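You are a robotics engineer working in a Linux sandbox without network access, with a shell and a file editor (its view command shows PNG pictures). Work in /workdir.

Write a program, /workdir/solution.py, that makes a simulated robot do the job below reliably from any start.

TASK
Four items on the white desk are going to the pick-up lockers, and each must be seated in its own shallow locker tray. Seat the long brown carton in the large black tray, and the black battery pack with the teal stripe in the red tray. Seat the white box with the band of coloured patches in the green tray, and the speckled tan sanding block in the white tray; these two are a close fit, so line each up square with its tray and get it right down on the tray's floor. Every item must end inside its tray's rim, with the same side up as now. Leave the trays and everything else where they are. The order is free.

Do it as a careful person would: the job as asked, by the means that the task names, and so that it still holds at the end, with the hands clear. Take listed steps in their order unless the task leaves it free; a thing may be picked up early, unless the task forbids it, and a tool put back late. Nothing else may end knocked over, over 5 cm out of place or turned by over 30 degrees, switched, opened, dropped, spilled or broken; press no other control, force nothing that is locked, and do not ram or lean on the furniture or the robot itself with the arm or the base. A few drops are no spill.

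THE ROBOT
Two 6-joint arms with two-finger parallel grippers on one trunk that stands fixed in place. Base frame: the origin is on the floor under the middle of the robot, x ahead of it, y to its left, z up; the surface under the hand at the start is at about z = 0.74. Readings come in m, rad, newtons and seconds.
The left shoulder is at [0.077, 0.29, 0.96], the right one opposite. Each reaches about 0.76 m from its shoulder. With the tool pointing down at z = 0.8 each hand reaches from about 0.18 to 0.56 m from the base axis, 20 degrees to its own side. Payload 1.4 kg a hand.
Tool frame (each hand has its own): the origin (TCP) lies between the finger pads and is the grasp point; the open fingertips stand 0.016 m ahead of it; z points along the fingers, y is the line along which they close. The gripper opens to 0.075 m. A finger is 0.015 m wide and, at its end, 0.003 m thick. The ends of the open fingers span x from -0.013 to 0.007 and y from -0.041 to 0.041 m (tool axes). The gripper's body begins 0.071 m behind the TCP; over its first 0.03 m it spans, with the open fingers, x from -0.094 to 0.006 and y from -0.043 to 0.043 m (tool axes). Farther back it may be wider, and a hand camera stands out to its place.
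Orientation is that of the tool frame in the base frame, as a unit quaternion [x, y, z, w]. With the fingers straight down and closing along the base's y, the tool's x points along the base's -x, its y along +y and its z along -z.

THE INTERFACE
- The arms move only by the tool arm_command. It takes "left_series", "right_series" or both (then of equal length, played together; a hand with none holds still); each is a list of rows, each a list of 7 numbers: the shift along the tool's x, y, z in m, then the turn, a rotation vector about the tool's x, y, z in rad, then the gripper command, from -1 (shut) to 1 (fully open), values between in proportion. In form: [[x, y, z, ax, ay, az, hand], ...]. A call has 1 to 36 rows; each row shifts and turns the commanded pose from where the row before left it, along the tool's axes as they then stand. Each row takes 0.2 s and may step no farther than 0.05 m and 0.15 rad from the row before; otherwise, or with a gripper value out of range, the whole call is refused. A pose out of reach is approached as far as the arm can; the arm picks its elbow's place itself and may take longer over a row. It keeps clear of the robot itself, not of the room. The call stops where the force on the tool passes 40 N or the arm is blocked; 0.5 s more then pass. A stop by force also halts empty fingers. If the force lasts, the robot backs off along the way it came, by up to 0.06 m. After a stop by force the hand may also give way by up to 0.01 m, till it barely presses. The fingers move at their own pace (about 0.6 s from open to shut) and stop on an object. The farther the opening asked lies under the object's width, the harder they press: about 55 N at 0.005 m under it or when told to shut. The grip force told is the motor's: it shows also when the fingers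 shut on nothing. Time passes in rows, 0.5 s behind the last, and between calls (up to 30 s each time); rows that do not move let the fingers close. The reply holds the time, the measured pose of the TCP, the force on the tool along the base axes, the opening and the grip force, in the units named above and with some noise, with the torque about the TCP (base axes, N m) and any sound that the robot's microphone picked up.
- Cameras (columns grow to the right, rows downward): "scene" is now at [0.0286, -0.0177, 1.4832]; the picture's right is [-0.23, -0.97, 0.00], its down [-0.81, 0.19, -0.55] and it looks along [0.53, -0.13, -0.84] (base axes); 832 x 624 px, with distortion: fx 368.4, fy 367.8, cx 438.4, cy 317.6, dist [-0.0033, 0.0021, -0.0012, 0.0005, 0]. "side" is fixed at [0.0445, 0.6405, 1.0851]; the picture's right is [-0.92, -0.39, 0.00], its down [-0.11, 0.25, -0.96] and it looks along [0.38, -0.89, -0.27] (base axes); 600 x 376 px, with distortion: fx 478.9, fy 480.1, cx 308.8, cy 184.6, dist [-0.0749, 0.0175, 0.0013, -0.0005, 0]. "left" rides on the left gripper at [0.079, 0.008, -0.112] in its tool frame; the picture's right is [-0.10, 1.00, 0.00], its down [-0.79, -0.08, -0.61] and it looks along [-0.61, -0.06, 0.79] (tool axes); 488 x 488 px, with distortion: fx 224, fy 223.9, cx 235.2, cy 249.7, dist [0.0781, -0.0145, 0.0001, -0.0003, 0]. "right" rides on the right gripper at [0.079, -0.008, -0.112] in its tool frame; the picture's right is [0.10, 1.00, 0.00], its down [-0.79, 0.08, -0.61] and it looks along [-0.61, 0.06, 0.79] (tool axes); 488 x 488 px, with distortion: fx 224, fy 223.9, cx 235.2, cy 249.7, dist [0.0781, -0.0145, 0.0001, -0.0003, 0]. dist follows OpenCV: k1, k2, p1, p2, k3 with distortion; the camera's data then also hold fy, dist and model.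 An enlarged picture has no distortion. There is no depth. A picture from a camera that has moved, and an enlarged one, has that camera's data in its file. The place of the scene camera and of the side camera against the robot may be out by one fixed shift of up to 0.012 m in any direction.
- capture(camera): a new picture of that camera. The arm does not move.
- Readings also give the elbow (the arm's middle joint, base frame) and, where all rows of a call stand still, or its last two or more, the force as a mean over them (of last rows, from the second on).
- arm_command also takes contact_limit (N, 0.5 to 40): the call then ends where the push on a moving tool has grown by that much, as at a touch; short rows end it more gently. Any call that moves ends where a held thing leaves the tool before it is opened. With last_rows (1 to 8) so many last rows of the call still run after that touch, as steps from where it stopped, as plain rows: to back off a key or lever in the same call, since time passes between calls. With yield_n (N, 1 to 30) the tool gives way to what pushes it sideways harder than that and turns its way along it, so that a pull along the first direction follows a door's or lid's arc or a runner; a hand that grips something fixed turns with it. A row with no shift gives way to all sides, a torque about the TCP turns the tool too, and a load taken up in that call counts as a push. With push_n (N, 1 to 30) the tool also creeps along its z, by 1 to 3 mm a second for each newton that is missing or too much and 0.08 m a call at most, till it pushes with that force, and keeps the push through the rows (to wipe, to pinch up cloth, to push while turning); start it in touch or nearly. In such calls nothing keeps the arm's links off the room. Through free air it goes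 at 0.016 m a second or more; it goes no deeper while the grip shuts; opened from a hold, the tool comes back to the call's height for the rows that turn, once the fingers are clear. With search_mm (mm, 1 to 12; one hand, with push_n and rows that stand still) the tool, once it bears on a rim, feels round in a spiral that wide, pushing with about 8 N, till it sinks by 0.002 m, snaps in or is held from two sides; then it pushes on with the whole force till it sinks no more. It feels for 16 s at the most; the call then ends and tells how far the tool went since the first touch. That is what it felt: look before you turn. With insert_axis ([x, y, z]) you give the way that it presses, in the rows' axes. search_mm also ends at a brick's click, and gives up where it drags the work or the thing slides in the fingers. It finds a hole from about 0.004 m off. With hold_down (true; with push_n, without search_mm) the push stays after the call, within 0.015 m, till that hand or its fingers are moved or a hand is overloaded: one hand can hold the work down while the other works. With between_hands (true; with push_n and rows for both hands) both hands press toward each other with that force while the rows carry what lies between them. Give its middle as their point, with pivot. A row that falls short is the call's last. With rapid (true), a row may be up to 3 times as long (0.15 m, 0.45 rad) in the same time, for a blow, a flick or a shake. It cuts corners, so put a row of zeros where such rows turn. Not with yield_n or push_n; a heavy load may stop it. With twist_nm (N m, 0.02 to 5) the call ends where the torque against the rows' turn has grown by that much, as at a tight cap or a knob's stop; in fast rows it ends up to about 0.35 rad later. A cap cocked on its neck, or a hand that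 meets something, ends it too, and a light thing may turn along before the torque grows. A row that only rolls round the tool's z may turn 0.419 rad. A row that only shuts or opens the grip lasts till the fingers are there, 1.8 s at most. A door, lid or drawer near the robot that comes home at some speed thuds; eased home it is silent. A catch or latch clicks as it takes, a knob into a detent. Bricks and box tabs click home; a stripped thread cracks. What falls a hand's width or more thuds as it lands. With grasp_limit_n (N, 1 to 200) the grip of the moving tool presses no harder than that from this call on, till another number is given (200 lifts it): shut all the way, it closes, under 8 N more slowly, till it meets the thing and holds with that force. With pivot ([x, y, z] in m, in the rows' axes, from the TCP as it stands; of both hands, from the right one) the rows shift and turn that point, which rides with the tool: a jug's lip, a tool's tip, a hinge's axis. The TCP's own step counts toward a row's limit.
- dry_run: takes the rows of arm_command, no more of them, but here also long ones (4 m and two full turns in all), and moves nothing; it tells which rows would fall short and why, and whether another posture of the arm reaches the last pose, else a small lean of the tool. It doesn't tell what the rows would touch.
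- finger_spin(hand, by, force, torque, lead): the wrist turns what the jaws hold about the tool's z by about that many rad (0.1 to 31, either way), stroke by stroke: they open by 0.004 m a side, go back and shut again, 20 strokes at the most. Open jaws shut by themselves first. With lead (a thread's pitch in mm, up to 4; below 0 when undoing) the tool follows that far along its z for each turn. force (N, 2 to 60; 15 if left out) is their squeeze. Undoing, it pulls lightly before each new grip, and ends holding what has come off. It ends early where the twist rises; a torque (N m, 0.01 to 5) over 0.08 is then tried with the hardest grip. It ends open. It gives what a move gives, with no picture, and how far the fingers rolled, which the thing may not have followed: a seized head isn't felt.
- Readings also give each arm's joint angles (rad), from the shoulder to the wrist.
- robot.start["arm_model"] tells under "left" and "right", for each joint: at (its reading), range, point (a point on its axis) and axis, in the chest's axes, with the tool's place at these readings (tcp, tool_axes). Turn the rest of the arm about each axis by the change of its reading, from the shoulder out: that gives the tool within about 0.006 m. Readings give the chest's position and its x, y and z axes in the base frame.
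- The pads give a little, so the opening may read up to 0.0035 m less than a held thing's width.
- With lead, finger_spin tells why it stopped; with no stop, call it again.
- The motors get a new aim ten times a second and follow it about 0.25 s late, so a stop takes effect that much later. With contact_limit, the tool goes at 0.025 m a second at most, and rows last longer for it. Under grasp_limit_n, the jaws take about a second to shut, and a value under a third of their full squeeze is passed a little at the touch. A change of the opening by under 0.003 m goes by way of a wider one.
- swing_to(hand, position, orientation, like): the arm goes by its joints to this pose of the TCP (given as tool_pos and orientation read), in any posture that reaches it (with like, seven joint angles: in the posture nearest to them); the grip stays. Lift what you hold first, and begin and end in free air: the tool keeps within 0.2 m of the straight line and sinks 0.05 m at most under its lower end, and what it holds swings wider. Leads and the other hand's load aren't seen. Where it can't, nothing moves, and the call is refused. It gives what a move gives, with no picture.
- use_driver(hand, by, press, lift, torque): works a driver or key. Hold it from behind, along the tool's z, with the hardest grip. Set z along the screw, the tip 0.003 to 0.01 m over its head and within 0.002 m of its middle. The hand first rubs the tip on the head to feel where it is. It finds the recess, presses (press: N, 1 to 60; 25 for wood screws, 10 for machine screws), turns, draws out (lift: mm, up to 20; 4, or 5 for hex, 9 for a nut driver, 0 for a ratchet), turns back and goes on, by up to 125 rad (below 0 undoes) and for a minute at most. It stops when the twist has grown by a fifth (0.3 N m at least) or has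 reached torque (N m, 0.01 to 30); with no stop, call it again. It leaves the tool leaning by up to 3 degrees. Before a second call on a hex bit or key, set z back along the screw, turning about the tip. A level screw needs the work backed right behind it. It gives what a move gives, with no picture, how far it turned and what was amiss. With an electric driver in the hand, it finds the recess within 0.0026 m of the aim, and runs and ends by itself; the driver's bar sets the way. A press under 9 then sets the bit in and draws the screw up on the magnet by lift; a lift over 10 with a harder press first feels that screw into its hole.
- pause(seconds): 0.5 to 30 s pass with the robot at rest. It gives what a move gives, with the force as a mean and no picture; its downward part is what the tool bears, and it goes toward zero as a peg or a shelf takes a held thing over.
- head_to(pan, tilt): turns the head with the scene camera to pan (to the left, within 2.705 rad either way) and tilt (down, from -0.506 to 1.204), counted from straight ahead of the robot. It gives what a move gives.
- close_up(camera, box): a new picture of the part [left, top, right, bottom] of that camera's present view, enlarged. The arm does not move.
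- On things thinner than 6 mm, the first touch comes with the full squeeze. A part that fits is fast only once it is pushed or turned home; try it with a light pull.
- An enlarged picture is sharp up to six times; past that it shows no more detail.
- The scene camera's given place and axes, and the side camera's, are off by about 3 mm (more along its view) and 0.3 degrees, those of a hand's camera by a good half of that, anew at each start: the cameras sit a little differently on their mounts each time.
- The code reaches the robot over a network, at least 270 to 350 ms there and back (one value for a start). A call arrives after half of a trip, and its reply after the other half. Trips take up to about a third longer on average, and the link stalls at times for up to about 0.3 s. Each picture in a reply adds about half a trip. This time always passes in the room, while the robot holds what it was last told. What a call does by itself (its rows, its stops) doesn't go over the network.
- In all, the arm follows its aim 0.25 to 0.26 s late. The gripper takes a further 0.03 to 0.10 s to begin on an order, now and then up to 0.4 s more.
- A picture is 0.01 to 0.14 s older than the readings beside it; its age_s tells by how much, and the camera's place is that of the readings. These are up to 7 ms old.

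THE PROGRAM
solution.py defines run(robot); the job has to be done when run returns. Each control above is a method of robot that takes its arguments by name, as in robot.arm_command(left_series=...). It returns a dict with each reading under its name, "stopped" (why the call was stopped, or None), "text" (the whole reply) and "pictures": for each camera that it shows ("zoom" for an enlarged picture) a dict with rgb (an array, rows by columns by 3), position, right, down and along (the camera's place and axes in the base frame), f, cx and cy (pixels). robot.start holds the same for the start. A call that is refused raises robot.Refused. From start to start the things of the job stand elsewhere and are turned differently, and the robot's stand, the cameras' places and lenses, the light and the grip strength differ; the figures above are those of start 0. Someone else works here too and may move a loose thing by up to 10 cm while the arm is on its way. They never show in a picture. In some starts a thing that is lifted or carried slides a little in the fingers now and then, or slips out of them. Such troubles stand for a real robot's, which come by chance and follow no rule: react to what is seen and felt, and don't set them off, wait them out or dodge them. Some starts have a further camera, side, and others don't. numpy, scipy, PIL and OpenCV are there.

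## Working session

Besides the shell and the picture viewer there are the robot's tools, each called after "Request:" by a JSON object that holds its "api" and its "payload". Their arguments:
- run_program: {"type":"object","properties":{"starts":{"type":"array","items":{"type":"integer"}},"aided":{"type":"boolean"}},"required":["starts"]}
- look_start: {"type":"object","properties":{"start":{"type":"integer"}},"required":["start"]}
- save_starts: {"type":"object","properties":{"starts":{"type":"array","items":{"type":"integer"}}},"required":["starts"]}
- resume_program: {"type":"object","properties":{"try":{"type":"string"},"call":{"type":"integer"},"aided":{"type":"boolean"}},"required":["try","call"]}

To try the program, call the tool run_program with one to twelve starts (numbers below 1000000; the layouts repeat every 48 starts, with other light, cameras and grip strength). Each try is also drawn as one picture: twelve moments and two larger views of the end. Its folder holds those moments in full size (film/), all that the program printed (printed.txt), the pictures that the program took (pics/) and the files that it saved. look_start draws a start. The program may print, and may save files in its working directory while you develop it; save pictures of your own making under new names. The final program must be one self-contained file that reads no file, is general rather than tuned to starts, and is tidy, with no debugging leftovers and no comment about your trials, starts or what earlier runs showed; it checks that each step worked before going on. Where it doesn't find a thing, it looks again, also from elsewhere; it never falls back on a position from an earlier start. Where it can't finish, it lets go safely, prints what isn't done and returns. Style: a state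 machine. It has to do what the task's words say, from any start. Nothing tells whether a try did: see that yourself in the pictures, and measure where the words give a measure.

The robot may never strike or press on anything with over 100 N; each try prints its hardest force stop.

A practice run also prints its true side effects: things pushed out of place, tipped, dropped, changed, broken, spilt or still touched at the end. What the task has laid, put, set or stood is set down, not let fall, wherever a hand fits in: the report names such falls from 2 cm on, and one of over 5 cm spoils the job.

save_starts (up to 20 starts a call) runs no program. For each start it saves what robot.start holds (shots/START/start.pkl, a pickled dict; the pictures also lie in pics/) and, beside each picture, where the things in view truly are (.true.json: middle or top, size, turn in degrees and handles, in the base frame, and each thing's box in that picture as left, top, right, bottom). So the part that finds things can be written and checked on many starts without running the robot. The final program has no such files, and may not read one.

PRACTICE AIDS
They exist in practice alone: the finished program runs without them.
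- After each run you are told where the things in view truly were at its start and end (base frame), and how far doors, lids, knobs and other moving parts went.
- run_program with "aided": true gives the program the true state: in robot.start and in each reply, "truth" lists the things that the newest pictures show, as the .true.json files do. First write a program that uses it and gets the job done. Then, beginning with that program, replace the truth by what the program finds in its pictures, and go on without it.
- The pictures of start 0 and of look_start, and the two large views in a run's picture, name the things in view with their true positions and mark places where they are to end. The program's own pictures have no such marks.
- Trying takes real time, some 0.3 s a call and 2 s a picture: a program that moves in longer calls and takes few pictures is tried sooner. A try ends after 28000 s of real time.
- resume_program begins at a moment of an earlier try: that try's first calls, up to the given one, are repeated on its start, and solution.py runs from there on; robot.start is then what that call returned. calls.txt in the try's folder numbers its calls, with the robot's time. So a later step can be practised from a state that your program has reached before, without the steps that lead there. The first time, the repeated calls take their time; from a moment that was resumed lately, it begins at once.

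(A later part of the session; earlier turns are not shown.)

View /workdir/v/a.png

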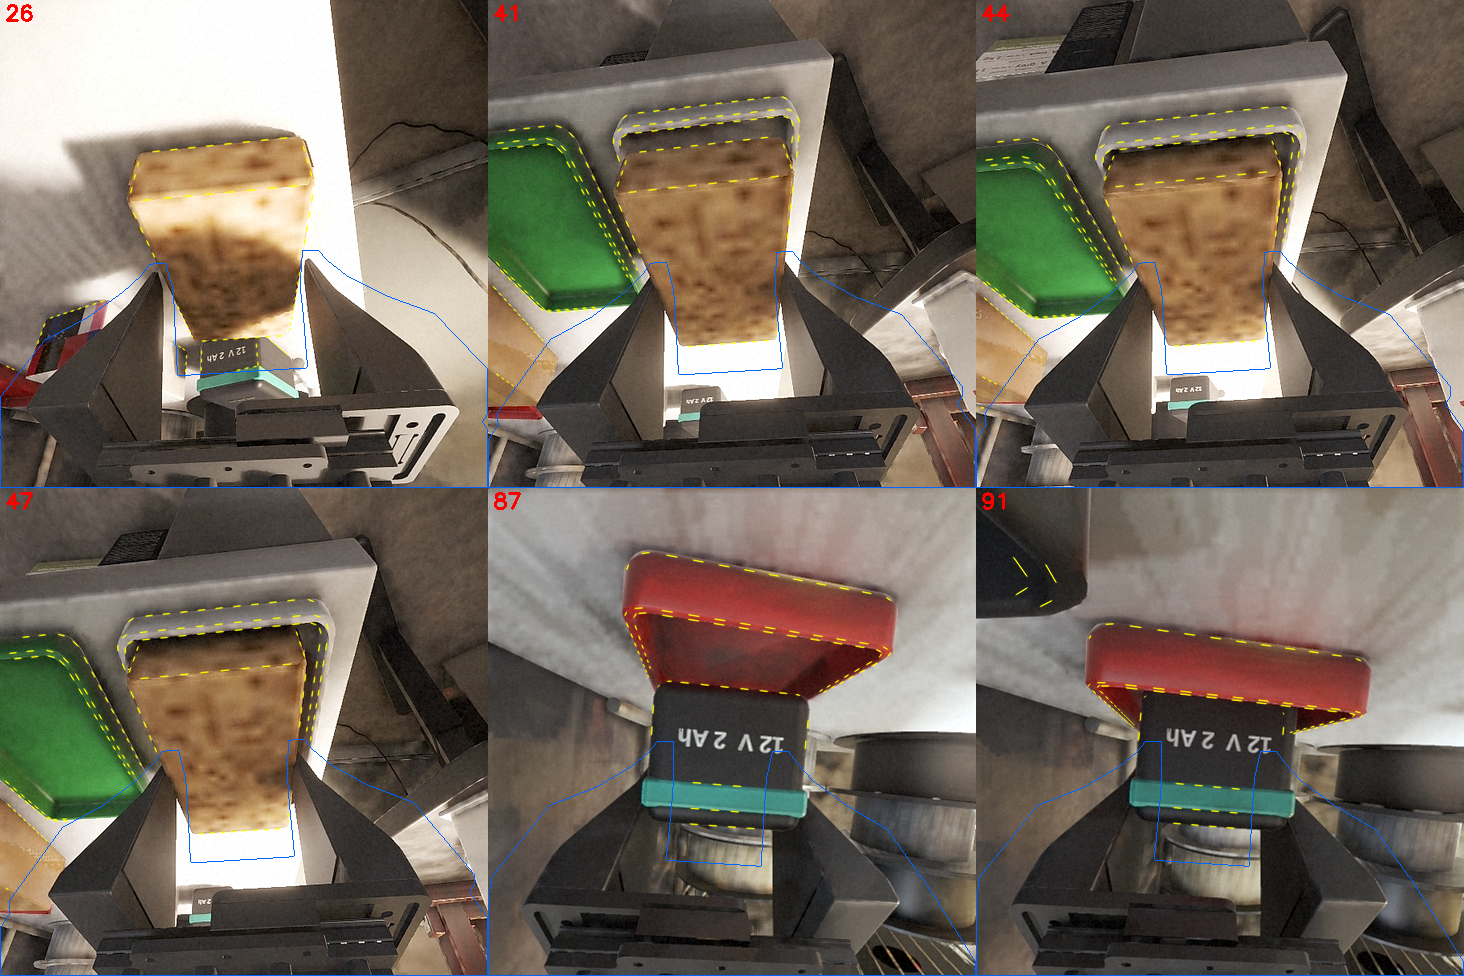

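```bash
cd /workdir && cat build.sh && wc -l src/*.py && cat src/a_head.py src/b_vision.py
```

```text
#!/bin/bash
cd /workdir
if [ "$1" = final ]; then cat src/[a-y]_*.py > solution.py; else cat src/[a-z]_*.py > solution.py; fi
python -c "import ast;ast.parse(open('solution.py').read())" && wc -l solution.py
  139 src/a_head.py
  342 src/b_vision.py
   96 src/c_survey.py
   34 src/d_hand.py
  175 src/e_arm.py
  130 src/f_desk.py
  215 src/g_plan.py
  376 src/h_job.py
   71 src/z_dev.py
 1578 total
"""Seat four items in their locker trays.

The head camera maps the desk.  A hand camera, matched against that map, tells where the hand
and the item in it truly are, and the arm is steered by it.  A state machine moves one item at
a time and ends only when a last survey shows every item seated.
"""
import itertools
from collections import Counter
from dataclasses import dataclass

import cv2
import numpy as np
from scipy.spatial.transform import Rotation

DESK_Z = 0.74
TRAY_WALL = 0.003
TRAY_FLOOR = 0.004
UP = np.array([0.0, 0.0, 1.0])


@dataclass(frozen=True)
class Shape:
    """Length, width and height of a thing, the radii of its upright, upper and lower edges, how far its
    colour tells it from its surroundings (0 to 1), and the heights of lines that run round its sides."""
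    size: tuple
    corner: float
    upper: float
    lower: float
    distinct: float
    hollow: bool = False
    lines: tuple = ()


SHAPES = {
    "carton": Shape((0.160, 0.058, 0.052), 0.0007, 0.0007, 0.0005, 0.4),
    "battery": Shape((0.080, 0.056, 0.050), 0.006, 0.0055, 0.0055, 0.15, lines=(0.0345, 0.0435)),
    "white box": Shape((0.100, 0.060, 0.045), 0.0012, 0.0012, 0.0012, 0.0),
    "sanding block": Shape((0.110, 0.062, 0.030), 0.0025, 0.0025, 0.0025, 0.2),
    "black tray": Shape((0.200, 0.110, 0.020), 0.008, 0.0014, 0.005, 0.5, True),
    "red tray": Shape((0.120, 0.080, 0.016), 0.008, 0.0014, 0.005, 0.5, True),
    "green tray": Shape((0.120, 0.080, 0.016), 0.008, 0.0014, 0.005, 0.5, True),
    "white tray": Shape((0.120, 0.080, 0.016), 0.008, 0.0007, 0.0035, 0.0, True),
}
TRAY_OF = {"carton": "black tray", "white box": "green tray",
           "sanding block": "white tray", "battery": "red tray"}


# ---------------------------------------------------------------- poses (4 x 4 matrices)

def rot(vector):
    return Rotation.from_rotvec(vector).as_matrix()


def rotvec(matrix):
    return Rotation.from_matrix(matrix).as_rotvec()


def pose(position=(0, 0, 0), axes=None):
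    result = np.eye(4)
    result[:3, 3] = position
    if axes is not None:
        result[:3, :3] = axes
    return result


def turned(roll=0.0, pitch=0.0, yaw=0.0):
    """A turn given in degrees: pitch about y, then roll about x, then yaw about z."""
    return pose(axes=Rotation.from_euler("yxz", (pitch, roll, yaw), degrees=True).as_matrix())


def flat_pose(x, y, yaw, z=DESK_Z):
    return pose((x, y, z), rot(UP * yaw))


def inverse(frame):
    axes = frame[:3, :3].T
    return pose(-axes @ frame[:3, 3], axes)


def apply(frame, points):
    return np.asarray(points) @ frame[:3, :3].T + frame[:3, 3]


def apply_each(frames, points):
    return points @ np.swapaxes(frames[..., :3, :3], -1, -2) + frames[..., None, :3, 3]


def shifted(frame, shift):
    return pose(frame[:3, 3] + shift, frame[:3, :3])


def nudged(frame, step):
    """The frame shifted by step[:3] and turned about its origin by step[3:], in the outer axes."""
    return pose(frame[:3, 3] + step[:3], rot(step[3:]) @ frame[:3, :3])


def offset(frame, origin):
    """The step that nudges origin onto frame."""
    return np.r_[frame[:3, 3] - origin[:3, 3], rotvec(frame[:3, :3] @ origin[:3, :3].T)]


def gap(frame, other):
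    """The distance and the angle between two frames."""
    return np.linalg.norm(offset(frame, other).reshape(2, 3), axis=1)


def between(start, end, shift, turn):
    """Poses from start (left out) to end, in steps no longer than given."""
    count = max(1, int(np.ceil(max(gap(start, end) / (shift, turn)))))
    return [nudged(start, offset(end, start) * k / count) for k in range(1, count + 1)]


def yaw_of(frame):
    return np.arctan2(frame[1, 0], frame[0, 0])


def fold(angle):
    """The angle between two unsigned directions, from -90 to 90 degrees."""
    return (angle + np.pi / 2) % np.pi - np.pi / 2


def spread(shift, turn_degrees):
    """Standard deviations of a pose: three of its place and three of its turn."""
    return np.r_[np.broadcast_to(shift, 3), np.radians(np.broadcast_to(turn_degrees, 3))]


def unit(vectors):
    return vectors / np.maximum(np.linalg.norm(vectors, axis=-1, keepdims=True), 1e-12)



def corners_of(name, frame):
    """A thing's eight corners; those of its underside come first."""
    corners = np.array([(x, y, z) for z in (0, 1) for x in (-0.5, 0.5) for y in (-0.5, 0.5)])
    return apply(frame, corners * SHAPES[name].size)


def without(things, *names):
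    return {name: frame for name, frame in things.items() if name not in names}

# ---------------------------------------------------------------- pictures and edge models

class View:
    """An enlarged picture with its camera; the camera's x, y, z are right, down and along.
    mount is the camera's pose on what carries it."""

    def __init__(self, picture, mount=None):
        self.mount = pose() if mount is None else mount
        self.rgb = np.ascontiguousarray(picture["rgb"]).astype(np.float32)
        self.smooth = cv2.GaussianBlur(self.rgb, (0, 0), 0.8)
        self.focal = float(picture["f"])
        self.centre = np.array([picture["cx"], picture["cy"]], float)
        axes = np.column_stack([picture["right"], picture["down"], picture["along"]])
        self.camera = pose(picture["position"], Rotation.from_matrix(axes).as_matrix())
        self.hidden = np.zeros(self.rgb.shape[:2], np.uint8)
        self._colours = {}

    def project(self, points, camera=None):
        camera = self.camera if camera is None else camera
        local = (np.asarray(points) - camera[:3, 3]) @ camera[:3, :3]
        return self.centre + self.focal * local[..., :2] / np.maximum(local[..., 2:], 1e-3)

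    def shows(self, pixels, border=3):
        height, width = self.hidden.shape
        u, v = np.rint(pixels).astype(int).T
        inside = (u >= border) & (u < width - border) & (v >= border) & (v < height - border)
        return inside & (self.hidden[np.clip(v, 0, height - 1), np.clip(u, 0, width - 1)] == 0)

    def colour(self, name):
        """How much each pixel looks like the named thing, from 0 to 1."""
        if not self._colours:
            self._colours = colour_maps(cv2.GaussianBlur(self.rgb, (0, 0), 1.5))
        return self._colours[name]


def ramp(values, low, high):
    return np.clip((values - low) / (high - low), 0, 1).astype(np.float32)


def colour_maps(rgb):
    """Colour likelihoods.  The light's tint is taken, for each brightness, from the pale pixels."""
    top = rgb.max(axis=2)
    pale = rgb.min(axis=2) > 0.72 * top
    levels, tints = [], []
    for level in range(60, 256, 15):
        band = rgb[::2, ::2][(pale & (np.abs(top - level) < 12))[::2, ::2]]
        if len(band) > 150:
            levels.append(level)
            tints.append(np.median(band / band.max(axis=1, keepdims=True), axis=0))
    if levels:
        rgb = rgb / np.dstack([np.interp(top, levels, channel) for channel in np.transpose(tints)])
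    red, green, blue = np.moveaxis(rgb.astype(np.float32), 2, 0)
    top = rgb.max(axis=2) + 8
    vivid = 1 - (rgb.min(axis=2) + 8) / top
    warmth = (red - blue) / top
    yellowish = ramp((green - blue) / (np.abs(red - blue) + 3), 0.15, 0.3) * ramp(red - green, -4, 2)
    white = ramp(vivid, 0.3, 0.15) * ramp(top, 50, 80) * ramp(red - blue, 30, 15)
    teal = ramp((np.minimum(green, blue * 1.25) - red) / top, 0.1, 0.25) * ramp((green - blue) / top, -0.1, 0)
    return {
        "carton": yellowish * ramp(warmth, 0.25, 0.4),
        "sanding block": yellowish * ramp(red - blue, 5, 14) * ramp(top, 90, 140),
        "battery": np.maximum(ramp(top, 200, 140) * ramp(vivid, 0.45, 0.3), teal),
        "white box": white,
        "black tray": ramp(top, 85, 55) * ramp(vivid, 0.5, 0.35),
        "red tray": ramp((red - np.maximum(green, blue)) / top, 0.4, 0.55),
        "green tray": ramp((green - np.maximum(red, blue)) / top, 0.15, 0.3),
        "white tray": white,
        "teal": teal,
    }


def sample(image, pixels):
    grid = np.asarray(pixels, np.float32).reshape(-1, pixels.shape[-2], 2)
    values = cv2.remap(image, grid, None, cv2.INTER_LINEAR, borderMode=cv2.BORDER_REPLICATE)
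    return values.reshape(pixels.shape[:-1] + image.shape[2:])


class EdgeModel:
    """Short pieces of a thing's edges, about the middle of its underside."""
    PIECE = 0.007

    def __init__(self, shape):
        half, height = np.array(shape.size[:2]) / 2, shape.size[2]
        walls = []
        for axis, sign in itertools.product((0, 1), (-1, 1)):
            out = sign * np.eye(3)[axis]
            walls.append((out * half[axis], np.eye(3)[1 - axis] * (half[1 - axis] - shape.corner - 0.001), out))
        if shape.corner > 0.005:
            for angle in np.radians(np.arange(22.5, 360, 45)):
                out = np.array([np.cos(angle), np.sin(angle), 0])
                centre = np.sign(out) * np.r_[half - shape.corner, 0]
                walls.append((centre + out * shape.corner * 0.98, np.cross(UP, out) * shape.corner * 0.35, out))
        edges = []
        for foot, reach, out in walls:
            edges.append((foot + UP * height, reach, UP, out, shape.upper, True))
            edges.append((foot, reach, -UP, out, shape.lower, True))
            edges += [(foot + UP * z, reach, out, out, 0.0, False) for z in shape.lines]
            if shape.hollow:
                edges.append((foot - out * TRAY_WALL + UP * height, reach, UP, -out, shape.upper, False))
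        if not shape.hollow:
            for x, y in itertools.product((-1, 1), repeat=2):
                edges.append(((x * half[0], y * half[1], height / 2), UP * (height / 2 - shape.upper - 0.001),
                              (x, 0, 0), (0, y, 0), shape.corner, True))
        rows = []
        for middle, reach, *rest in edges:
            count = max(1, round(2 * np.linalg.norm(reach) / self.PIECE))
            rows += [np.hstack([middle + reach * ((2 * k + 1) / count - 1), reach / count, *rest])
                     for k in range(count)]
        self.point, self.half_piece, self.face_a, self.face_b, self.radius, outer = np.split(
            np.array(rows), [3, 6, 9, 12, 13], axis=1)
        self.distinct = outer[:, 0] * shape.distinct
        grid = np.array(list(itertools.product(np.linspace(-0.8, 0.8, 7), np.linspace(-0.75, 0.75, 5))))
        self.face = np.c_[grid * half, np.full(len(grid), TRAY_FLOOR if shape.hollow else height)]

    def seen_from(self, eye):
        """Which pieces face the eye, where their rounded edges appear, how crisp they are,
        and how surely the thing's colour ends at them."""
        sight = unit(eye - self.point)
        a = np.sum(sight * self.face_a, axis=1, keepdims=True)
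        b = np.sum(sight * self.face_b, axis=1, keepdims=True)
        crease = (a > 0) & (b > 0)
        normal = unit(np.where(crease, self.face_a + self.face_b, np.abs(b) * self.face_a + np.abs(a) * self.face_b))
        points = self.point + self.radius * (normal - self.face_a - self.face_b)
        crisp = np.where(crease, 1 / (1 + (self.radius / 0.002) ** 2), 1.0)
        return (np.maximum(a, b) > 0.06)[:, 0], points, crisp[:, 0], self.distinct * ~crease[:, 0]


MODELS = {name: EdgeModel(shape) for name, shape in SHAPES.items()}


def solids(name):
    """The boxes (low corner, high corner) that make up a thing."""
    length, width, height = SHAPES[name].size
    x, y, w = length / 2, width / 2, TRAY_WALL
    if not SHAPES[name].hollow:
        return [((-x, -y, 0), (x, y, height))]
    return [((-x, -y, 0), (w - x, y, height)), ((x - w, -y, 0), (x, y, height)),
            ((-x, -y, 0), (x, w - y, height)), ((-x, y - w, 0), (x, y, height))]


def covered(points, eye, things):
    """Which points lie behind one of the things (name: pose), seen from the eye."""
    result = np.zeros(len(points), bool)
    for name, frame in things.items():
        local = inverse(frame)
        start, end = apply(local, points), apply(local, eye)
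        way = np.where(np.abs(end - start) < 1e-9, 1e-9, end - start)
        grow = 0.0 if SHAPES[name].hollow else 0.0008
        for low, high in solids(name):
            a, b = (np.array(low) - grow - start) / way, (np.array(high) + grow - start) / way
            near, far = np.minimum(a, b).max(axis=1), np.maximum(a, b).min(axis=1)
            result |= (near < far) & (far > 0) & (near < 1)
    return result


class Pieces:
    """The edge pieces of some things (name: pose) that a view shows, and the picture's edges beside them."""

    def __init__(self, view, camera, things, occluders):
        parts = []
        everything = {**occluders, **things}
        for index, (name, frame) in enumerate(things.items()):
            model = MODELS[name]
            keep, points, crisp, distinct = model.seen_from(apply(inverse(frame), camera[:3, 3]))
            world = apply(frame, points)
            first, last = (view.project(apply(frame, points + s * model.half_piece), camera) for s in (-1, 1))
            keep &= view.shows(first) & view.shows(last) & (np.linalg.norm(last - first, axis=1) > 2)
            keep &= (world - camera[:3, 3]) @ camera[:3, 2] > 0.02
            if keep.any():
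                keep &= ~covered(world, camera[:3, 3], without(everything, name))
            normal = unit(last - first) @ np.array([[0.0, 1.0], [-1.0, 0.0]])
            middle = view.project(apply(frame, UP * SHAPES[name].size[2] / 2), camera)
            normal *= np.where(np.sum(normal * (first - middle), axis=1, keepdims=True) < 0, -1, 1)
            parts.append([part[keep] for part in (np.full(len(keep), index), points, world, crisp, distinct,
                                                  (last - first) / 2, normal)])
        (self.owner, self.points, self.world, self.crisp, self.distinct,
         self.tangent, self.normal) = map(np.concatenate, zip(*parts))
        self.pixels = view.project(self.world, camera)
        self.view, self.names = view, list(things)
        self.places = self.strength = None

    def __len__(self):
        return len(self.points)

    def search(self, reach):
        """Finds the edges within reach pixels across each piece: their places and strengths."""
        across = np.arange(-reach - 4, reach + 5, dtype=float)
        along = np.linspace(-1, 1, 7)
        grid = (self.pixels[:, None, None] + along[:, None, None] * self.tangent[:, None, None]
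                + across[:, None] * self.normal[:, None, None])
        profile = sample(self.view.smooth, grid).mean(axis=1)
        slope = (profile[:, 2:] - profile[:, :-2]) / 2
        size = np.sqrt(np.mean(slope ** 2, axis=2))
        sharp = np.sqrt(np.mean((slope[:, 3:-3] - (slope[:, :-6] + slope[:, 6:]) / 2) ** 2, axis=2))
        before, here, after = size[:, 2:-4], size[:, 3:-3], size[:, 4:-2]
        contrast = np.minimum(here, sharp) * ((here > before) & (here >= after))
        strength = contrast ** 2 / (contrast ** 2 + 1.0) * (0.55 + 0.45 * contrast / (contrast + 8))
        for index in np.unique(self.owner[self.distinct > 0]):
            own = self.owner == index
            colour = sample(self.view.colour(self.names[index]), grid[own, 3])
            ends_here = ramp(colour[:, 1:-7] - colour[:, 7:-1], 0.0, 0.5)
            strength[own] *= 1 - self.distinct[own, None] * (1 - ends_here)
        places = across[4:-4] + np.clip((after - before) / (2 * (2 * here - before - after) + 1e-6), -0.5, 0.5)
        best = np.argsort(-strength, axis=1)[:, :10]
        self.places = np.take_along_axis(places, best, 1)
        self.strength = np.take_along_axis(strength, best, 1)

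    def slopes(self, world, camera, origin):
        """Pixels that each piece moves across itself for a nudge of its thing about the origin."""
        local = apply(inverse(camera), world)
        depth = local[:, 2:]
        slope = np.c_[self.normal, -np.sum(self.normal * local[:, :2] / depth, axis=1)]
        slope = slope * self.view.focal / depth @ camera[:3, :3].T
        return np.c_[slope, np.cross(world - origin, slope)]


@dataclass
class Guess:
    """A pose to be refined, with the pose expected beforehand and its spread."""
    pose: np.ndarray
    spread: np.ndarray
    prior: np.ndarray = None

    def __post_init__(self):
        if self.prior is None:
            self.prior = self.pose


FIXED = spread(1e-6, 1e-4)


def best_step(pieces, slopes, deviation):
    """An annealed random search for the nudge that puts the most pieces on strong edges."""
    random = np.random.default_rng(0)
    typical = np.sqrt(np.mean((slopes * deviation) ** 2) * 6)
    reach = int(np.clip(3 * typical, 6, 50))
    pieces.search(reach)
    ticks = np.arange(-reach - 2, reach + 2.25, 0.5)
    steps = random.normal(size=(2500, 6)) * deviation
    steps[0] = 0
    rows = np.arange(len(pieces))
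    for width in np.geomspace(max(1.5, typical / 4), 1.1, 5):
        nearness = np.exp(-0.5 * ((ticks[:, None] - pieces.places[:, None]) / width) ** 2)
        table = ((pieces.strength[:, None] ** 2 * nearness).max(axis=2) * pieces.crisp[:, None]).astype(np.float32)
        table[:, [0, -1]] = 0
        columns = np.clip((steps @ slopes.T - ticks[0]) * 2 + 0.5, 0, len(ticks) - 1).astype(int)
        score = table[rows, columns].mean(axis=1) - 0.002 * np.sum((steps / deviation) ** 2, axis=1)
        parents = steps[np.argsort(-score)[:50]]
        firmness = slopes.T @ slopes / len(pieces) / (0.5 * width) ** 2 + np.diag(4 / deviation ** 2)
        scatter = np.linalg.inv(np.linalg.cholesky(firmness))
        steps = np.vstack([parents, np.repeat(parents, 24, axis=0) + random.normal(size=(1200, 6)) @ scatter])
    return parents[0]


def seek_thing(view, camera, name, frame, deviation, occluders):
    pieces = Pieces(view, camera, {name: frame}, occluders)
    if len(pieces) < 6:
        return frame
    return nudged(frame, best_step(pieces, pieces.slopes(pieces.world, camera, frame[:3, 3]), deviation))


def seek_carrier(view, carrier, deviation, things, occluders):
    camera = carrier @ view.mount
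    pieces = Pieces(view, camera, things, occluders)
    if len(pieces) < 6:
        return carrier
    return nudged(carrier, best_step(pieces, -pieces.slopes(pieces.world, camera, carrier[:3, 3]), deviation))


def fit_edges(view, carrier, guesses, occluders, widths=(1.6, 1.0)):
    """Refines the guesses for the camera's carrier and the things together, in place, until the things'
    edges lie on those of the picture.  widths: the blur (pixels) allowed in each round."""
    unknowns = [carrier] + list(guesses.values())
    stiffness = np.concatenate([1 / guess.spread ** 2 for guess in unknowns])
    for width in widths:
        things = {name: guess.pose for name, guess in guesses.items()}
        pieces = Pieces(view, carrier.pose @ view.mount, things, occluders)
        if not len(pieces):
            return
        pieces.search(int(2.5 * width + 2))
        for _ in range(4):
            camera = carrier.pose @ view.mount
            frames = np.array([guess.pose for guess in unknowns[1:]])[pieces.owner]
            world = np.einsum("nij,nj->ni", frames[:, :3, :3], pieces.points) + frames[:, :3, 3]
            moved = np.sum((view.project(world, camera) - pieces.pixels) * pieces.normal, axis=1)
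            misses = pieces.places - moved[:, None]
            odds = pieces.strength ** 2 * np.exp(-0.5 * (misses / width) ** 2)
            total = odds.sum(axis=1) + 1e-12
            weight = pieces.crisp * total / (total + 0.08) / (width ** 2 + 0.5)
            rows = np.zeros((len(pieces), len(unknowns), 6))
            rows[:, 0] = -pieces.slopes(world, camera, carrier.pose[:3, 3])
            rows[np.arange(len(pieces)), pieces.owner + 1] = pieces.slopes(world, camera, frames[:, :3, 3])
            rows = rows.reshape(len(pieces), -1)
            pull = stiffness * np.concatenate([offset(guess.prior, guess.pose) for guess in unknowns])
            pull += rows.T @ (weight * (odds * misses).sum(axis=1) / total)
            steps = np.linalg.solve(np.diag(stiffness) + rows.T @ (rows * weight[:, None]), pull)
            for guess, step in zip(unknowns, steps.reshape(-1, 6)):
                guess.pose = nudged(guess.pose, step)


@dataclass
class Match:
    """How well a thing fits a picture: the shares of its edges and of its colour that are found,
    and how many of its edge pieces are in sight."""
    edges: float
    colour: float
    count: float

    @property
    def score(self):
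        return self.edges * min(1.0, 0.4 + self.colour)


def match(view, camera, name, frame, occluders):
    pieces = Pieces(view, camera, {name: frame}, occluders)
    if len(pieces) < 4:
        return Match(0.0, 0.0, 0.0)
    pieces.search(4)
    found = (pieces.strength * np.exp(-0.5 * (pieces.places / 1.3) ** 2)).max(axis=1)
    world = apply(frame, MODELS[name].face)
    pixels = view.project(world, camera)
    free = view.shows(pixels) & ~covered(world, camera[:3, 3], without(occluders, name))
    colour = sample(view.colour(name), pixels[free]).mean() if free.sum() > 4 else 1.0
    return Match(float(np.average(found, weights=pieces.crisp)), float(colour), float(pieces.crisp.sum()))



def settle_on_edges(view, carrier, name, frame, deviation, occluders):
    """The best pose of one thing near the given one, and how well it fits."""
    camera = carrier @ view.mount
    guess = Guess(seek_thing(view, camera, name, frame, deviation, occluders), 2 * deviation, frame)
    fit_edges(view, Guess(carrier, FIXED), {name: guess}, occluders)
    return guess.pose, match(view, camera, name, guess.pose, occluders)


def level_spread(shift, turn_degrees):
    return spread((shift, shift, 1e-6), (1e-4, 1e-4, turn_degrees))


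def fill_hull(mask, pixels):
    cv2.fillConvexPoly(mask, cv2.convexHull(np.rint(np.clip(pixels, -5000, 5000)).astype(np.int32)), 1)
```

```bash
cd /workdir && cat src/c_survey.py src/d_hand.py
```

```text
# ---------------------------------------------------------------- finding things from the head camera

class TopView:
    """A level square of the room, seen from above and turned by any angle."""
    MIDDLE = np.array([0.52, -0.05])
    CELL = 0.002
    SIZE = 400

    def __init__(self, view, z):
        ticks = (np.arange(self.SIZE) - self.SIZE / 2) * self.CELL
        x, y = np.meshgrid(ticks + self.MIDDLE[0], ticks + self.MIDDLE[1])
        self.points = np.stack([x, y, np.full_like(x, z)], axis=-1)
        self.pixels = view.project(self.points)
        self.rgb = sample(cv2.GaussianBlur(view.rgb, (0, 0), 1.0), self.pixels)

    def turned(self, image, yaw):
        half = self.SIZE / 2
        matrix = cv2.getRotationMatrix2D((half, half), np.degrees(yaw), 1.0)
        return cv2.warpAffine(image, matrix, (self.SIZE, self.SIZE), borderMode=cv2.BORDER_REPLICATE)

    def place(self, column, row, yaw):
        cells = np.array([column - self.SIZE / 2, row - self.SIZE / 2, 0])
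        return self.MIDDLE + (rot(UP * yaw) @ cells)[:2] * self.CELL


def find_desk_corner(view):
    """The desk's near left corner, where the edge between its pale top and the dark floor ends."""
    top = TopView(view, DESK_Z)
    light = cv2.blur(top.rgb.min(axis=2), (3, 3))
    light = light / (light + 80)
    step = np.array([[-1, 0, 0, 0, 0, 0, 1]], np.float32)
    front = cv2.blur(cv2.filter2D(light, -1, step), (1, 200), anchor=(0, 199))
    edge = np.maximum(cv2.filter2D(light, -1, -step.T), 0)
    left = cv2.blur(edge, (120, 1), anchor=(0, 0))
    ends = cv2.blur(edge, (25, 1), anchor=(0, 0)) - cv2.blur(edge, (25, 1), anchor=(24, 0))
    paler = cv2.blur(light, (150, 100), anchor=(0, 99)) - cv2.blur(light, (110, 15), anchor=(0, 0))
    score = left * np.maximum(ends, 0) * np.maximum(paler, 0) * np.sqrt(np.maximum(front, 0))
    score *= top.points[..., 1] > -0.1
    _, best, _, (column, row) = cv2.minMaxLoc(cv2.GaussianBlur(score, (0, 0), 2))
    return top.place(column, row, 0.0) if best > 0.0005 else None


class OutlineFinder:
    """Searches the whole desk for the outline and colour of a thing that stands flat on it."""
    YAWS = np.radians(np.arange(-90, 90, 4.0))
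    KERNEL = np.array([[0.25, -0.25, -0.5, 0, 0.5, 0.25, -0.25]], np.float32)

    def __init__(self, view, allowed):
        self.view, self.allowed = view, allowed
        self.levels = {}

    def level(self, z):
        """The top view at this height and, for each yaw, its edges across x and across y."""
        if z not in self.levels:
            top, edges = TopView(self.view, z), []
            for yaw in self.YAWS:
                image = top.turned(top.rgb, yaw)
                slopes = (cv2.filter2D(cv2.blur(image, (1, 7)), -1, self.KERNEL),
                          cv2.filter2D(cv2.blur(image, (7, 1)), -1, self.KERNEL.T))
                sizes = [cv2.transform(np.abs(slope), np.full((1, 3), 1 / 3)) for slope in slopes]
                edges.append([(255 * size / (size + 4)).astype(np.uint8) for size in sizes])
            self.levels[z] = top, edges
        return self.levels[z]

    def candidates(self, name, count, taken):
        size = SHAPES[name].size
        (foot, foot_edges), (top, top_edges) = self.level(DESK_Z), self.level(DESK_Z + size[2])
        colour = sample(self.view.colour(name) * (taken == 0), top.pixels)
        allowed = self.allowed(top.points).astype(np.float32)
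        halves = [int(round(side / 2 / top.CELL)) for side in size[:2]]
        cells = np.arange(top.SIZE) - top.SIZE / 2
        ranked = []
        for yaw, upper, lower in zip(self.YAWS, top_edges, foot_edges):
            eye = rot(-UP * yaw)[:2, :2] @ (self.view.camera[:2, 3] - top.MIDDLE) / top.CELL
            total, length = 0, 0
            for axis in (0, 1):
                span = 2 * halves[1 - axis] - 7
                lines = [cv2.blur(edges[axis].astype(np.float32), (1, span) if axis == 0 else (span, 1))
                         for edges in (upper, lower)]
                for sign in (-1, 1):
                    faces_eye = np.expand_dims(sign * (eye[axis] - cells) > halves[axis] + 40, axis)
                    upper_line, lower_line = (np.roll(line, -sign * halves[axis], 1 - axis) for line in lines)
                    total = total + upper_line + lower_line * faces_eye
                    length = length + faces_eye.astype(np.float32) + 1
            fill = cv2.blur(top.turned(colour, yaw), (2 * halves[0] - 3, 2 * halves[1] - 3))
            score = total / length * np.minimum(1, 1.3 * fill) * top.turned(allowed, yaw)
            for _ in range(3):
                _, best, _, (column, row) = cv2.minMaxLoc(score)
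                ranked.append((best, *top.place(column, row, yaw), yaw))
                cv2.circle(score, (column, row), 8, 0, -1)
        chosen = []
        for _, x, y, yaw in sorted(ranked, reverse=True):
            if all(np.hypot(x - cx, y - cy) > 0.008 or abs(fold(yaw - cyaw)) > 0.2 for cx, cy, cyaw in chosen):
                chosen.append((x, y, yaw))
        return [flat_pose(*candidate) for candidate in chosen[:count]]


# ---------------------------------------------------------------- the gripper's shape (tool axes)

FULL_OPENING = 0.075
FINGER_FRONT = 0.007
# Cuts across a finger: their z, the x of the slanted back edge, and the finger's thickness.
FINGER_SECTIONS = ((0.016, -0.010, 0.003), (0.006, -0.021, 0.005), (-0.008, -0.036, 0.010),
                   (-0.024, -0.053, 0.020), (-0.036, -0.066, 0.032), (-0.066, -0.094, 0.034))


def finger_outline(opening, side):
    return np.array([[(x, side * (opening / 2 + y), z) for x in (back, FINGER_FRONT) for y in (0, thickness)]
                     for z, back, thickness in FINGER_SECTIONS])


def hand_spheres(opening):
    """Rows of x, y, z and radius that outline the fingers, the gripper's body and its camera."""
    fingers = np.vstack([finger_outline(opening, side).reshape(-1, 3) for side in (-1, 1)])
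    body = [(x, y, -0.09, 0.02) for x in (-0.076, -0.044, -0.012) for y in (-0.028, 0, 0.028)]
    rest = [(-0.044, 0, -0.13, 0.038), (-0.044, 0, -0.166, 0.04), (0.04, 0, -0.125, 0.01), (0.088, 0, -0.123, 0.02)]
    return np.vstack([np.c_[fingers, np.zeros(len(fingers))], body, rest])


def hide_gripper(view, opening):
    """Marks the part of a hand camera's view that the gripper covers."""
    body = list(itertools.product((-0.094, 0.014), (-0.055, 0.055), (-0.062, -0.10)))
    fill_hull(view.hidden, view.project(body, view.mount))
    for side in (-1, 1):
        sections = view.project(finger_outline(opening, side), view.mount)
        for first, second in zip(sections, sections[1:]):
            fill_hull(view.hidden, np.vstack([first, second]))
    margin = 2 * int(view.focal * 0.02) + 1
    view.hidden = cv2.dilate(view.hidden, np.ones((margin, margin), np.uint8))
```

```bash
cd /workdir && cat src/e_arm.py src/f_desk.py
```

```text
# ---------------------------------------------------------------- the arms

class Kinematics:
    """One arm in closed form.  Joint values here are: swing, shoulder pitch from upright, elbow bend,
    wrist pitch, wrist side angle and tool roll."""
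    SHOULDER_OUT = 0.02
    UPPER_ARM = 0.264
    FOREARM = np.hypot(0.245, 0.06)
    FOREARM_RISE = np.arctan2(0.06, 0.245)
    WRIST = 0.074
    WRIST_IN_TOOL = np.array([-0.044, 0.0, -0.1664])
    LOW = np.array([-1.6, -1.50, FOREARM_RISE + 0.1, -1.53, -1.5, -2.05])
    HIGH = np.array([1.6, 2.03, 3.0, 1.53, 1.5, 2.05])

    def __init__(self, base):
        self.base = np.asarray(base, float)

    def solve(self, tools):
        """Joint values for tool poses, and by how much each pose lies within the stretched arm's reach."""
        x, z = tools[..., :3, 0], tools[..., :3, 2]
        wrist = tools[..., :3, 3] + tools[..., :3, :3] @ self.WRIST_IN_TOOL - self.base
        swing = np.arctan2(wrist[..., 1], wrist[..., 0])
        outward = np.stack([np.cos(swing), np.sin(swing), 0 * swing], axis=-1)
        sideways = np.cross(UP, outward)
        pitch = np.arctan2(-z[..., 2], np.sum(z * outward, axis=-1))
        side = np.arcsin(np.clip(np.sum(z * sideways, axis=-1), -1, 1))
        under = -np.sin(pitch)[..., None] * outward - np.cos(pitch)[..., None] * UP
        roll = np.arctan2(np.sum(np.cross(under, x) * z, axis=-1), np.sum(under * x, axis=-1))
        out = np.hypot(wrist[..., 0], wrist[..., 1]) - self.SHOULDER_OUT - self.WRIST * np.cos(pitch)
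        up = wrist[..., 2] + self.WRIST * np.sin(pitch)
        cosine = (out ** 2 + up ** 2 - self.UPPER_ARM ** 2 - self.FOREARM ** 2) / (2 * self.UPPER_ARM * self.FOREARM)
        bend = np.arccos(np.clip(cosine, -1, 1))
        shoulder = np.arctan2(out, up) - np.arctan2(self.FOREARM * np.sin(bend),
                                                    self.UPPER_ARM + self.FOREARM * np.cos(bend))
        elbow = bend + self.FOREARM_RISE
        joints = np.stack([swing, shoulder, elbow, pitch - shoulder - elbow + np.pi / 2, side, roll], axis=-1)
        return joints, self.UPPER_ARM + self.FOREARM - np.hypot(out, up)

    def play(self, joints):
        """The angle between the joints and the nearest end of their ranges; the straight elbow doesn't count."""
        return np.minimum(np.delete(joints - self.LOW, 2, axis=-1).min(axis=-1), (self.HIGH - joints).min(axis=-1))

    def links(self, joints):
        """The places of the elbow and of the wrist's pitch joint."""
        swing, shoulder, elbow = np.moveaxis(joints[..., :3, None], -2, 0)
        outward = np.concatenate([np.cos(swing), np.sin(swing), 0 * swing], axis=-1)
        forearm = shoulder + elbow - self.FOREARM_RISE
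        elbow_at = (self.base + outward * (self.SHOULDER_OUT + self.UPPER_ARM * np.sin(shoulder))
                    + UP * self.UPPER_ARM * np.cos(shoulder))
        return elbow_at, elbow_at + self.FOREARM * (outward * np.sin(forearm) + UP * np.cos(forearm))

    def tool(self, joints):
        wrist = rot(UP * joints[0]) @ rot([0, joints[1:4].sum() - np.pi / 2, 0])
        axes = wrist @ rot(UP * joints[4]) @ rot([0, np.pi / 2, 0]) @ rot(UP * joints[5])
        return pose(self.links(joints)[1] + wrist[:, 0] * self.WRIST - axes @ self.WRIST_IN_TOOL, axes)


class Halted(Exception):
    """A move ended early."""


class Arm:
    """Steers one arm by its true pose, which is its reading plus the error last seen by its camera."""
    PARKED = np.array([0.0, -0.9, 2.12, 1.13, 0.0, 0.0])
    MOST_LAG = 0.07
    CLOSE_UP = [44, 0, 444, 340]

    def __init__(self, robot, side):
        self.robot, self.side, self.reply = robot, side, robot.start
        points = np.array(robot.start["arm_model"][side]["point"]) + robot.start["chest position"]
        self.kinematics = Kinematics((*points[0, :2], points[1, 2]))
        self.mount = inverse(self.reading) @ View(robot.start["pictures"][side]).camera
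        self.command, self.grip = self.reading, 1.0
        self.error = np.zeros(6)
        self.last_seen = None
        self.parked = False

    @property
    def reading(self):
        axes = Rotation.from_quat(self.reply[self.side + "_orientation"]).as_matrix()
        return pose(self.reply[self.side + "_tool_pos"], axes)

    @property
    def tool(self):
        return nudged(self.reading, self.error)

    @property
    def opening(self):
        return self.reply[self.side + "_grip_width"]

    def solve(self, tools):
        """Joint values that bring the tool truly to these poses, and the reach to spare."""
        readings = np.array(tools)
        readings[..., :3, 3] -= self.error[:3]
        readings[..., :3, :3] = rot(-self.error[3:]) @ readings[..., :3, :3]
        return self.kinematics.solve(readings)

    def tool_at(self, joints):
        return nudged(self.kinematics.tool(joints), self.error)

    def drawn_in(self, tool):
        """The pose, moved toward the shoulder if it lies out of reach."""
        for _ in range(4):
            spare = self.solve(tool)[1]
            if spare < 0.003:
                inward = unit((self.kinematics.base - tool[:3, 3]) * (1, 1, 0))
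                tool = shifted(tool, inward * (0.004 - spare))
        return tool

    def joint_path(self, *stations):
        """Poses on straight lines through the given joint values."""
        return [self.tool_at(joints) for start, end in zip(stations, stations[1:])
                for joints in np.linspace(start, end, 2 + int(np.abs(end - start).max() / 0.08))[1:]]

    def send(self, commands, **options):
        rows = []
        for command in commands:
            for waypoint in between(self.command, command, 0.045, 0.14):
                step = offset(inverse(self.command) @ waypoint, pose())
                rows.append([float(value) for value in (*step, self.grip)])
                self.command = waypoint
        for first in range(0, len(rows), 36):
            self.reply = self.robot.arm_command(**{self.side + "_series": rows[first:first + 36]}, **options)
            if self.reply["stopped"] or any("out of reach" in key for key in self.reply):
                self.command = self.reading
                raise Halted(self.reply["stopped"] or "out of reach")

    def follow(self, path, allow_for_lag=True, **options):
        """Moves along true poses.  The soft joints are commanded as far ahead as they now lag."""
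        lag = self.kinematics.solve(self.command)[0] - self.kinematics.solve(self.reading)[0]
        lag = np.clip(lag, -self.MOST_LAG, self.MOST_LAG) * allow_for_lag
        joints = np.clip(self.solve(np.array(path))[0] + lag, Kinematics.LOW, Kinematics.HIGH)
        self.parked = False
        self.send([self.kinematics.tool(values) for values in joints], **options)

    def move_to(self, tool, step=0.015, **options):
        self.follow(between(self.tool, tool, step, 4 * step), **options)

    def rise(self, height):
        self.move_to(self.drawn_in(shifted(self.tool, UP * height)), 0.01)

    def settle(self):
        for _ in range(8):
            before = self.reading
            self.reply = self.robot.pause(seconds=0.5)
            if np.all(gap(before, self.reading) < (0.0005, 0.004)):
                return

    def steer(self, tool, tolerance, rounds=4):
        """Corrects the pose by the readings until it is within the tolerance."""
        for _ in range(rounds):
            self.settle()
            if np.all(gap(tool, self.tool) < (tolerance, 8 * tolerance)):
                return
            self.move_to(tool)

    def set_opening(self, opening):
        self.grip = float(np.clip(2 * opening / FULL_OPENING - 1, -1, 1))
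        self.send([self.command])

    def park(self):
        """Folds the arm straight back toward its shoulder, then swings it out of the head camera's view."""
        if not self.parked:
            joints = self.solve(self.tool)[0]
            folded = np.r_[joints[0], self.PARKED[1:]]
            self.follow(self.joint_path(joints, folded, self.PARKED), allow_for_lag=False)
            self.parked = True

    def picture(self):
        self.settle()
        view = View(self.robot.close_up(camera=self.side, box=self.CLOSE_UP)["pictures"]["zoom"], self.mount)
        hide_gripper(view, self.opening)
        return view


# ---------------------------------------------------------------- the map of the desk

@dataclass
class Obstacle:
    """A box about the middle of its underside; a hollow one has only the walls of a tray."""
    frame: np.ndarray
    size: tuple
    hollow: bool = False

    def distance(self, points):
        half = np.array(self.size) / 2
        beyond = np.abs(apply(inverse(self.frame), points) - UP * half[2]) - half
        across = np.linalg.norm(np.maximum(beyond[..., :2], 0), axis=-1) + np.minimum(beyond[..., :2].max(axis=-1), 0)
        if self.hollow:
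            across = np.maximum(across, -across - TRAY_WALL)
        return (np.hypot(np.maximum(across, 0), np.maximum(beyond[..., 2], 0))
                + np.minimum(np.maximum(across, beyond[..., 2]), 0))


def obstacle(name, frame):
    return Obstacle(frame, SHAPES[name].size, SHAPES[name].hollow)


def underside(name):
    """Points spread over an item's underside."""
    length, width, _ = SHAPES[name].size
    along = np.linspace(-length / 2, length / 2, 2 + int(length / 0.015))
    return np.array(list(itertools.product(along, np.linspace(-width / 2, width / 2, 5), [0.0])))


def room_in_tray(name, local):
    """How far an item's underside, posed in its tray's frame, stays inside the rim."""
    inner = np.array(SHAPES[TRAY_OF[name]].size[:2]) / 2 - TRAY_WALL
    return np.min(inner - np.abs(corners_of(name, local)[:4, :2]))


class Desk:
    """Where the desk and the things on it are, as the cameras last showed."""
    WORK_AREA = np.array([0.49, 0.5])
    # Furniture round the work area, from the desk's near left corner: ranges of x and y, and height.
    FURNITURE = {"tent": ((0.06, 0.8), (-1.1, -0.505), 1.0), "spools": ((0.5, 0.8), (-0.505, 0.0), 0.4),
                 "left rack foot": ((0.435, 0.8), (-0.075, -0.055), 0.015),
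                 "right rack foot": ((0.435, 0.8), (-0.505, -0.485), 0.015),
                 "side table": ((0.0, 0.8), (0.09, 0.8), 0.15), "lamp": ((0.1, 0.8), (0.23, 0.8), 0.6)}
    SEARCH_ORDER = ("green tray", "red tray", "black tray", "carton", "battery",
                    "sanding block", "white tray", "white box")
    LOOK_ALIKE = {"battery": "black tray", "sanding block": "carton", "white box": "white tray"}
    LEAST_SCORE = {**dict.fromkeys(SHAPES, 0.42), "black tray": 0.3}

    def __init__(self):
        self.corner = None
        self.things = {}

    def within(self, points, margin=0.0):
        inward = (points[..., :2] - self.corner) * (1, -1)
        return np.all((inward > margin) & (inward < self.WORK_AREA - margin), axis=-1)

    def obstacles(self, *leave_out):
        result = {name: obstacle(name, frame) for name, frame in without(self.things, *leave_out).items()}
        for name, (xs, ys, height) in self.FURNITURE.items():
            middle = self.corner + (np.mean(xs), np.mean(ys))
            result[name] = Obstacle(flat_pose(*middle, 0.0), (np.ptp(xs), np.ptp(ys), height))
        return result

    def over_a_tray(self, name, frame):
        if name not in TRAY_OF:
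            return False
        points = apply(frame, underside(name)) * (1, 1, 0) + UP * (DESK_Z + TRAY_FLOOR)
        return any(Obstacle(tray, SHAPES[other].size).distance(points).min() < -0.002
                   for other, tray in self.things.items() if SHAPES[other].hollow)

    def freedom(self, name, shift, turn_degrees):
        """The spread of a thing's pose.  Only an item on or in a tray may stand higher or askew."""
        if self.over_a_tray(name, self.things[name]):
            return spread(shift, turn_degrees)
        return level_spread(shift, turn_degrees)

    def is_seated(self, name):
        if name not in self.things or TRAY_OF[name] not in self.things:
            return False
        local = inverse(self.things[TRAY_OF[name]]) @ self.things[name]
        heights = corners_of(name, local)[:4, 2] - TRAY_FLOOR
        return room_in_tray(name, local) > -0.002 and heights.max() < 0.0065

    def search(self, view, names):
        """Finds the named things in a view of the desk; those that it doesn't show leave the map."""
        finder = OutlineFinder(view, self.within)
        carrier = view.camera @ inverse(view.mount)
        for name in (name for name in self.SEARCH_ORDER if name in names):
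            taken, rival = view.hidden.copy(), self.LOOK_ALIKE.get(name)
            if rival in self.things:
                fill_hull(taken, view.project(corners_of(rival, self.things[rival])))
            others, close = without(self.things, name), level_spread(0.004, 2)
            frame, fit = max((settle_on_edges(view, carrier, name, candidate, close, others)
                              for candidate in finder.candidates(name, 5, taken)), key=lambda found: found[1].score)
            if self.over_a_tray(name, frame):
                frame, fit = settle_on_edges(view, carrier, name, shifted(frame, UP * 0.008), spread(0.005, 5), others)
            if name in self.things:
                known, known_fit = settle_on_edges(view, carrier, name, self.things.pop(name), close, others)
                if known_fit.score > fit.score - 0.06:
                    frame, fit = known, known_fit
            if fit.score > self.LEAST_SCORE[name]:
                self.things[name] = frame

    def locate_hand(self, view, expected, deviation, held):
        """The hand's pose in the map, the refined map, each thing's fit and the fit of all.
        held: the item in the hand, posed in the tool's axes."""
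        things = without(self.things, *held)
        wide = spread(0.008, 2.5)
        starts = [(expected, deviation), (expected, wide)]
        starts += [(nudged(expected, spread(0.0, turn)), wide) for turn in ((0, 4, 0), (0, -4, 0), (4, 0, 0), (-4, 0, 0))]
        best = None
        for tool, reach in starts:
            for scale in (1.0, 0.4):
                occluders = {name: tool @ frame for name, frame in held.items()}
                tool = seek_carrier(view, tool, reach * scale, things, occluders)
            hand = Guess(tool, 1.5 * np.maximum(reach, deviation), expected)
            guesses = {name: Guess(frame, self.freedom(name, 0.0015, 0.8)) for name, frame in things.items()}
            fit_edges(view, hand, guesses, occluders)
            refined = {name: guess.pose for name, guess in guesses.items()}
            fits = {name: match(view, hand.pose @ view.mount, name, frame, {**refined, **occluders})
                    for name, frame in refined.items()}
            quality = sum(fit.edges * fit.count for fit in fits.values()) / (5 + sum(fit.count for fit in fits.values()))
            if best is None or quality > best[3] + 0.03:
                best = hand.pose, refined, fits, quality
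            if quality > 0.48:
                break
        return best
```

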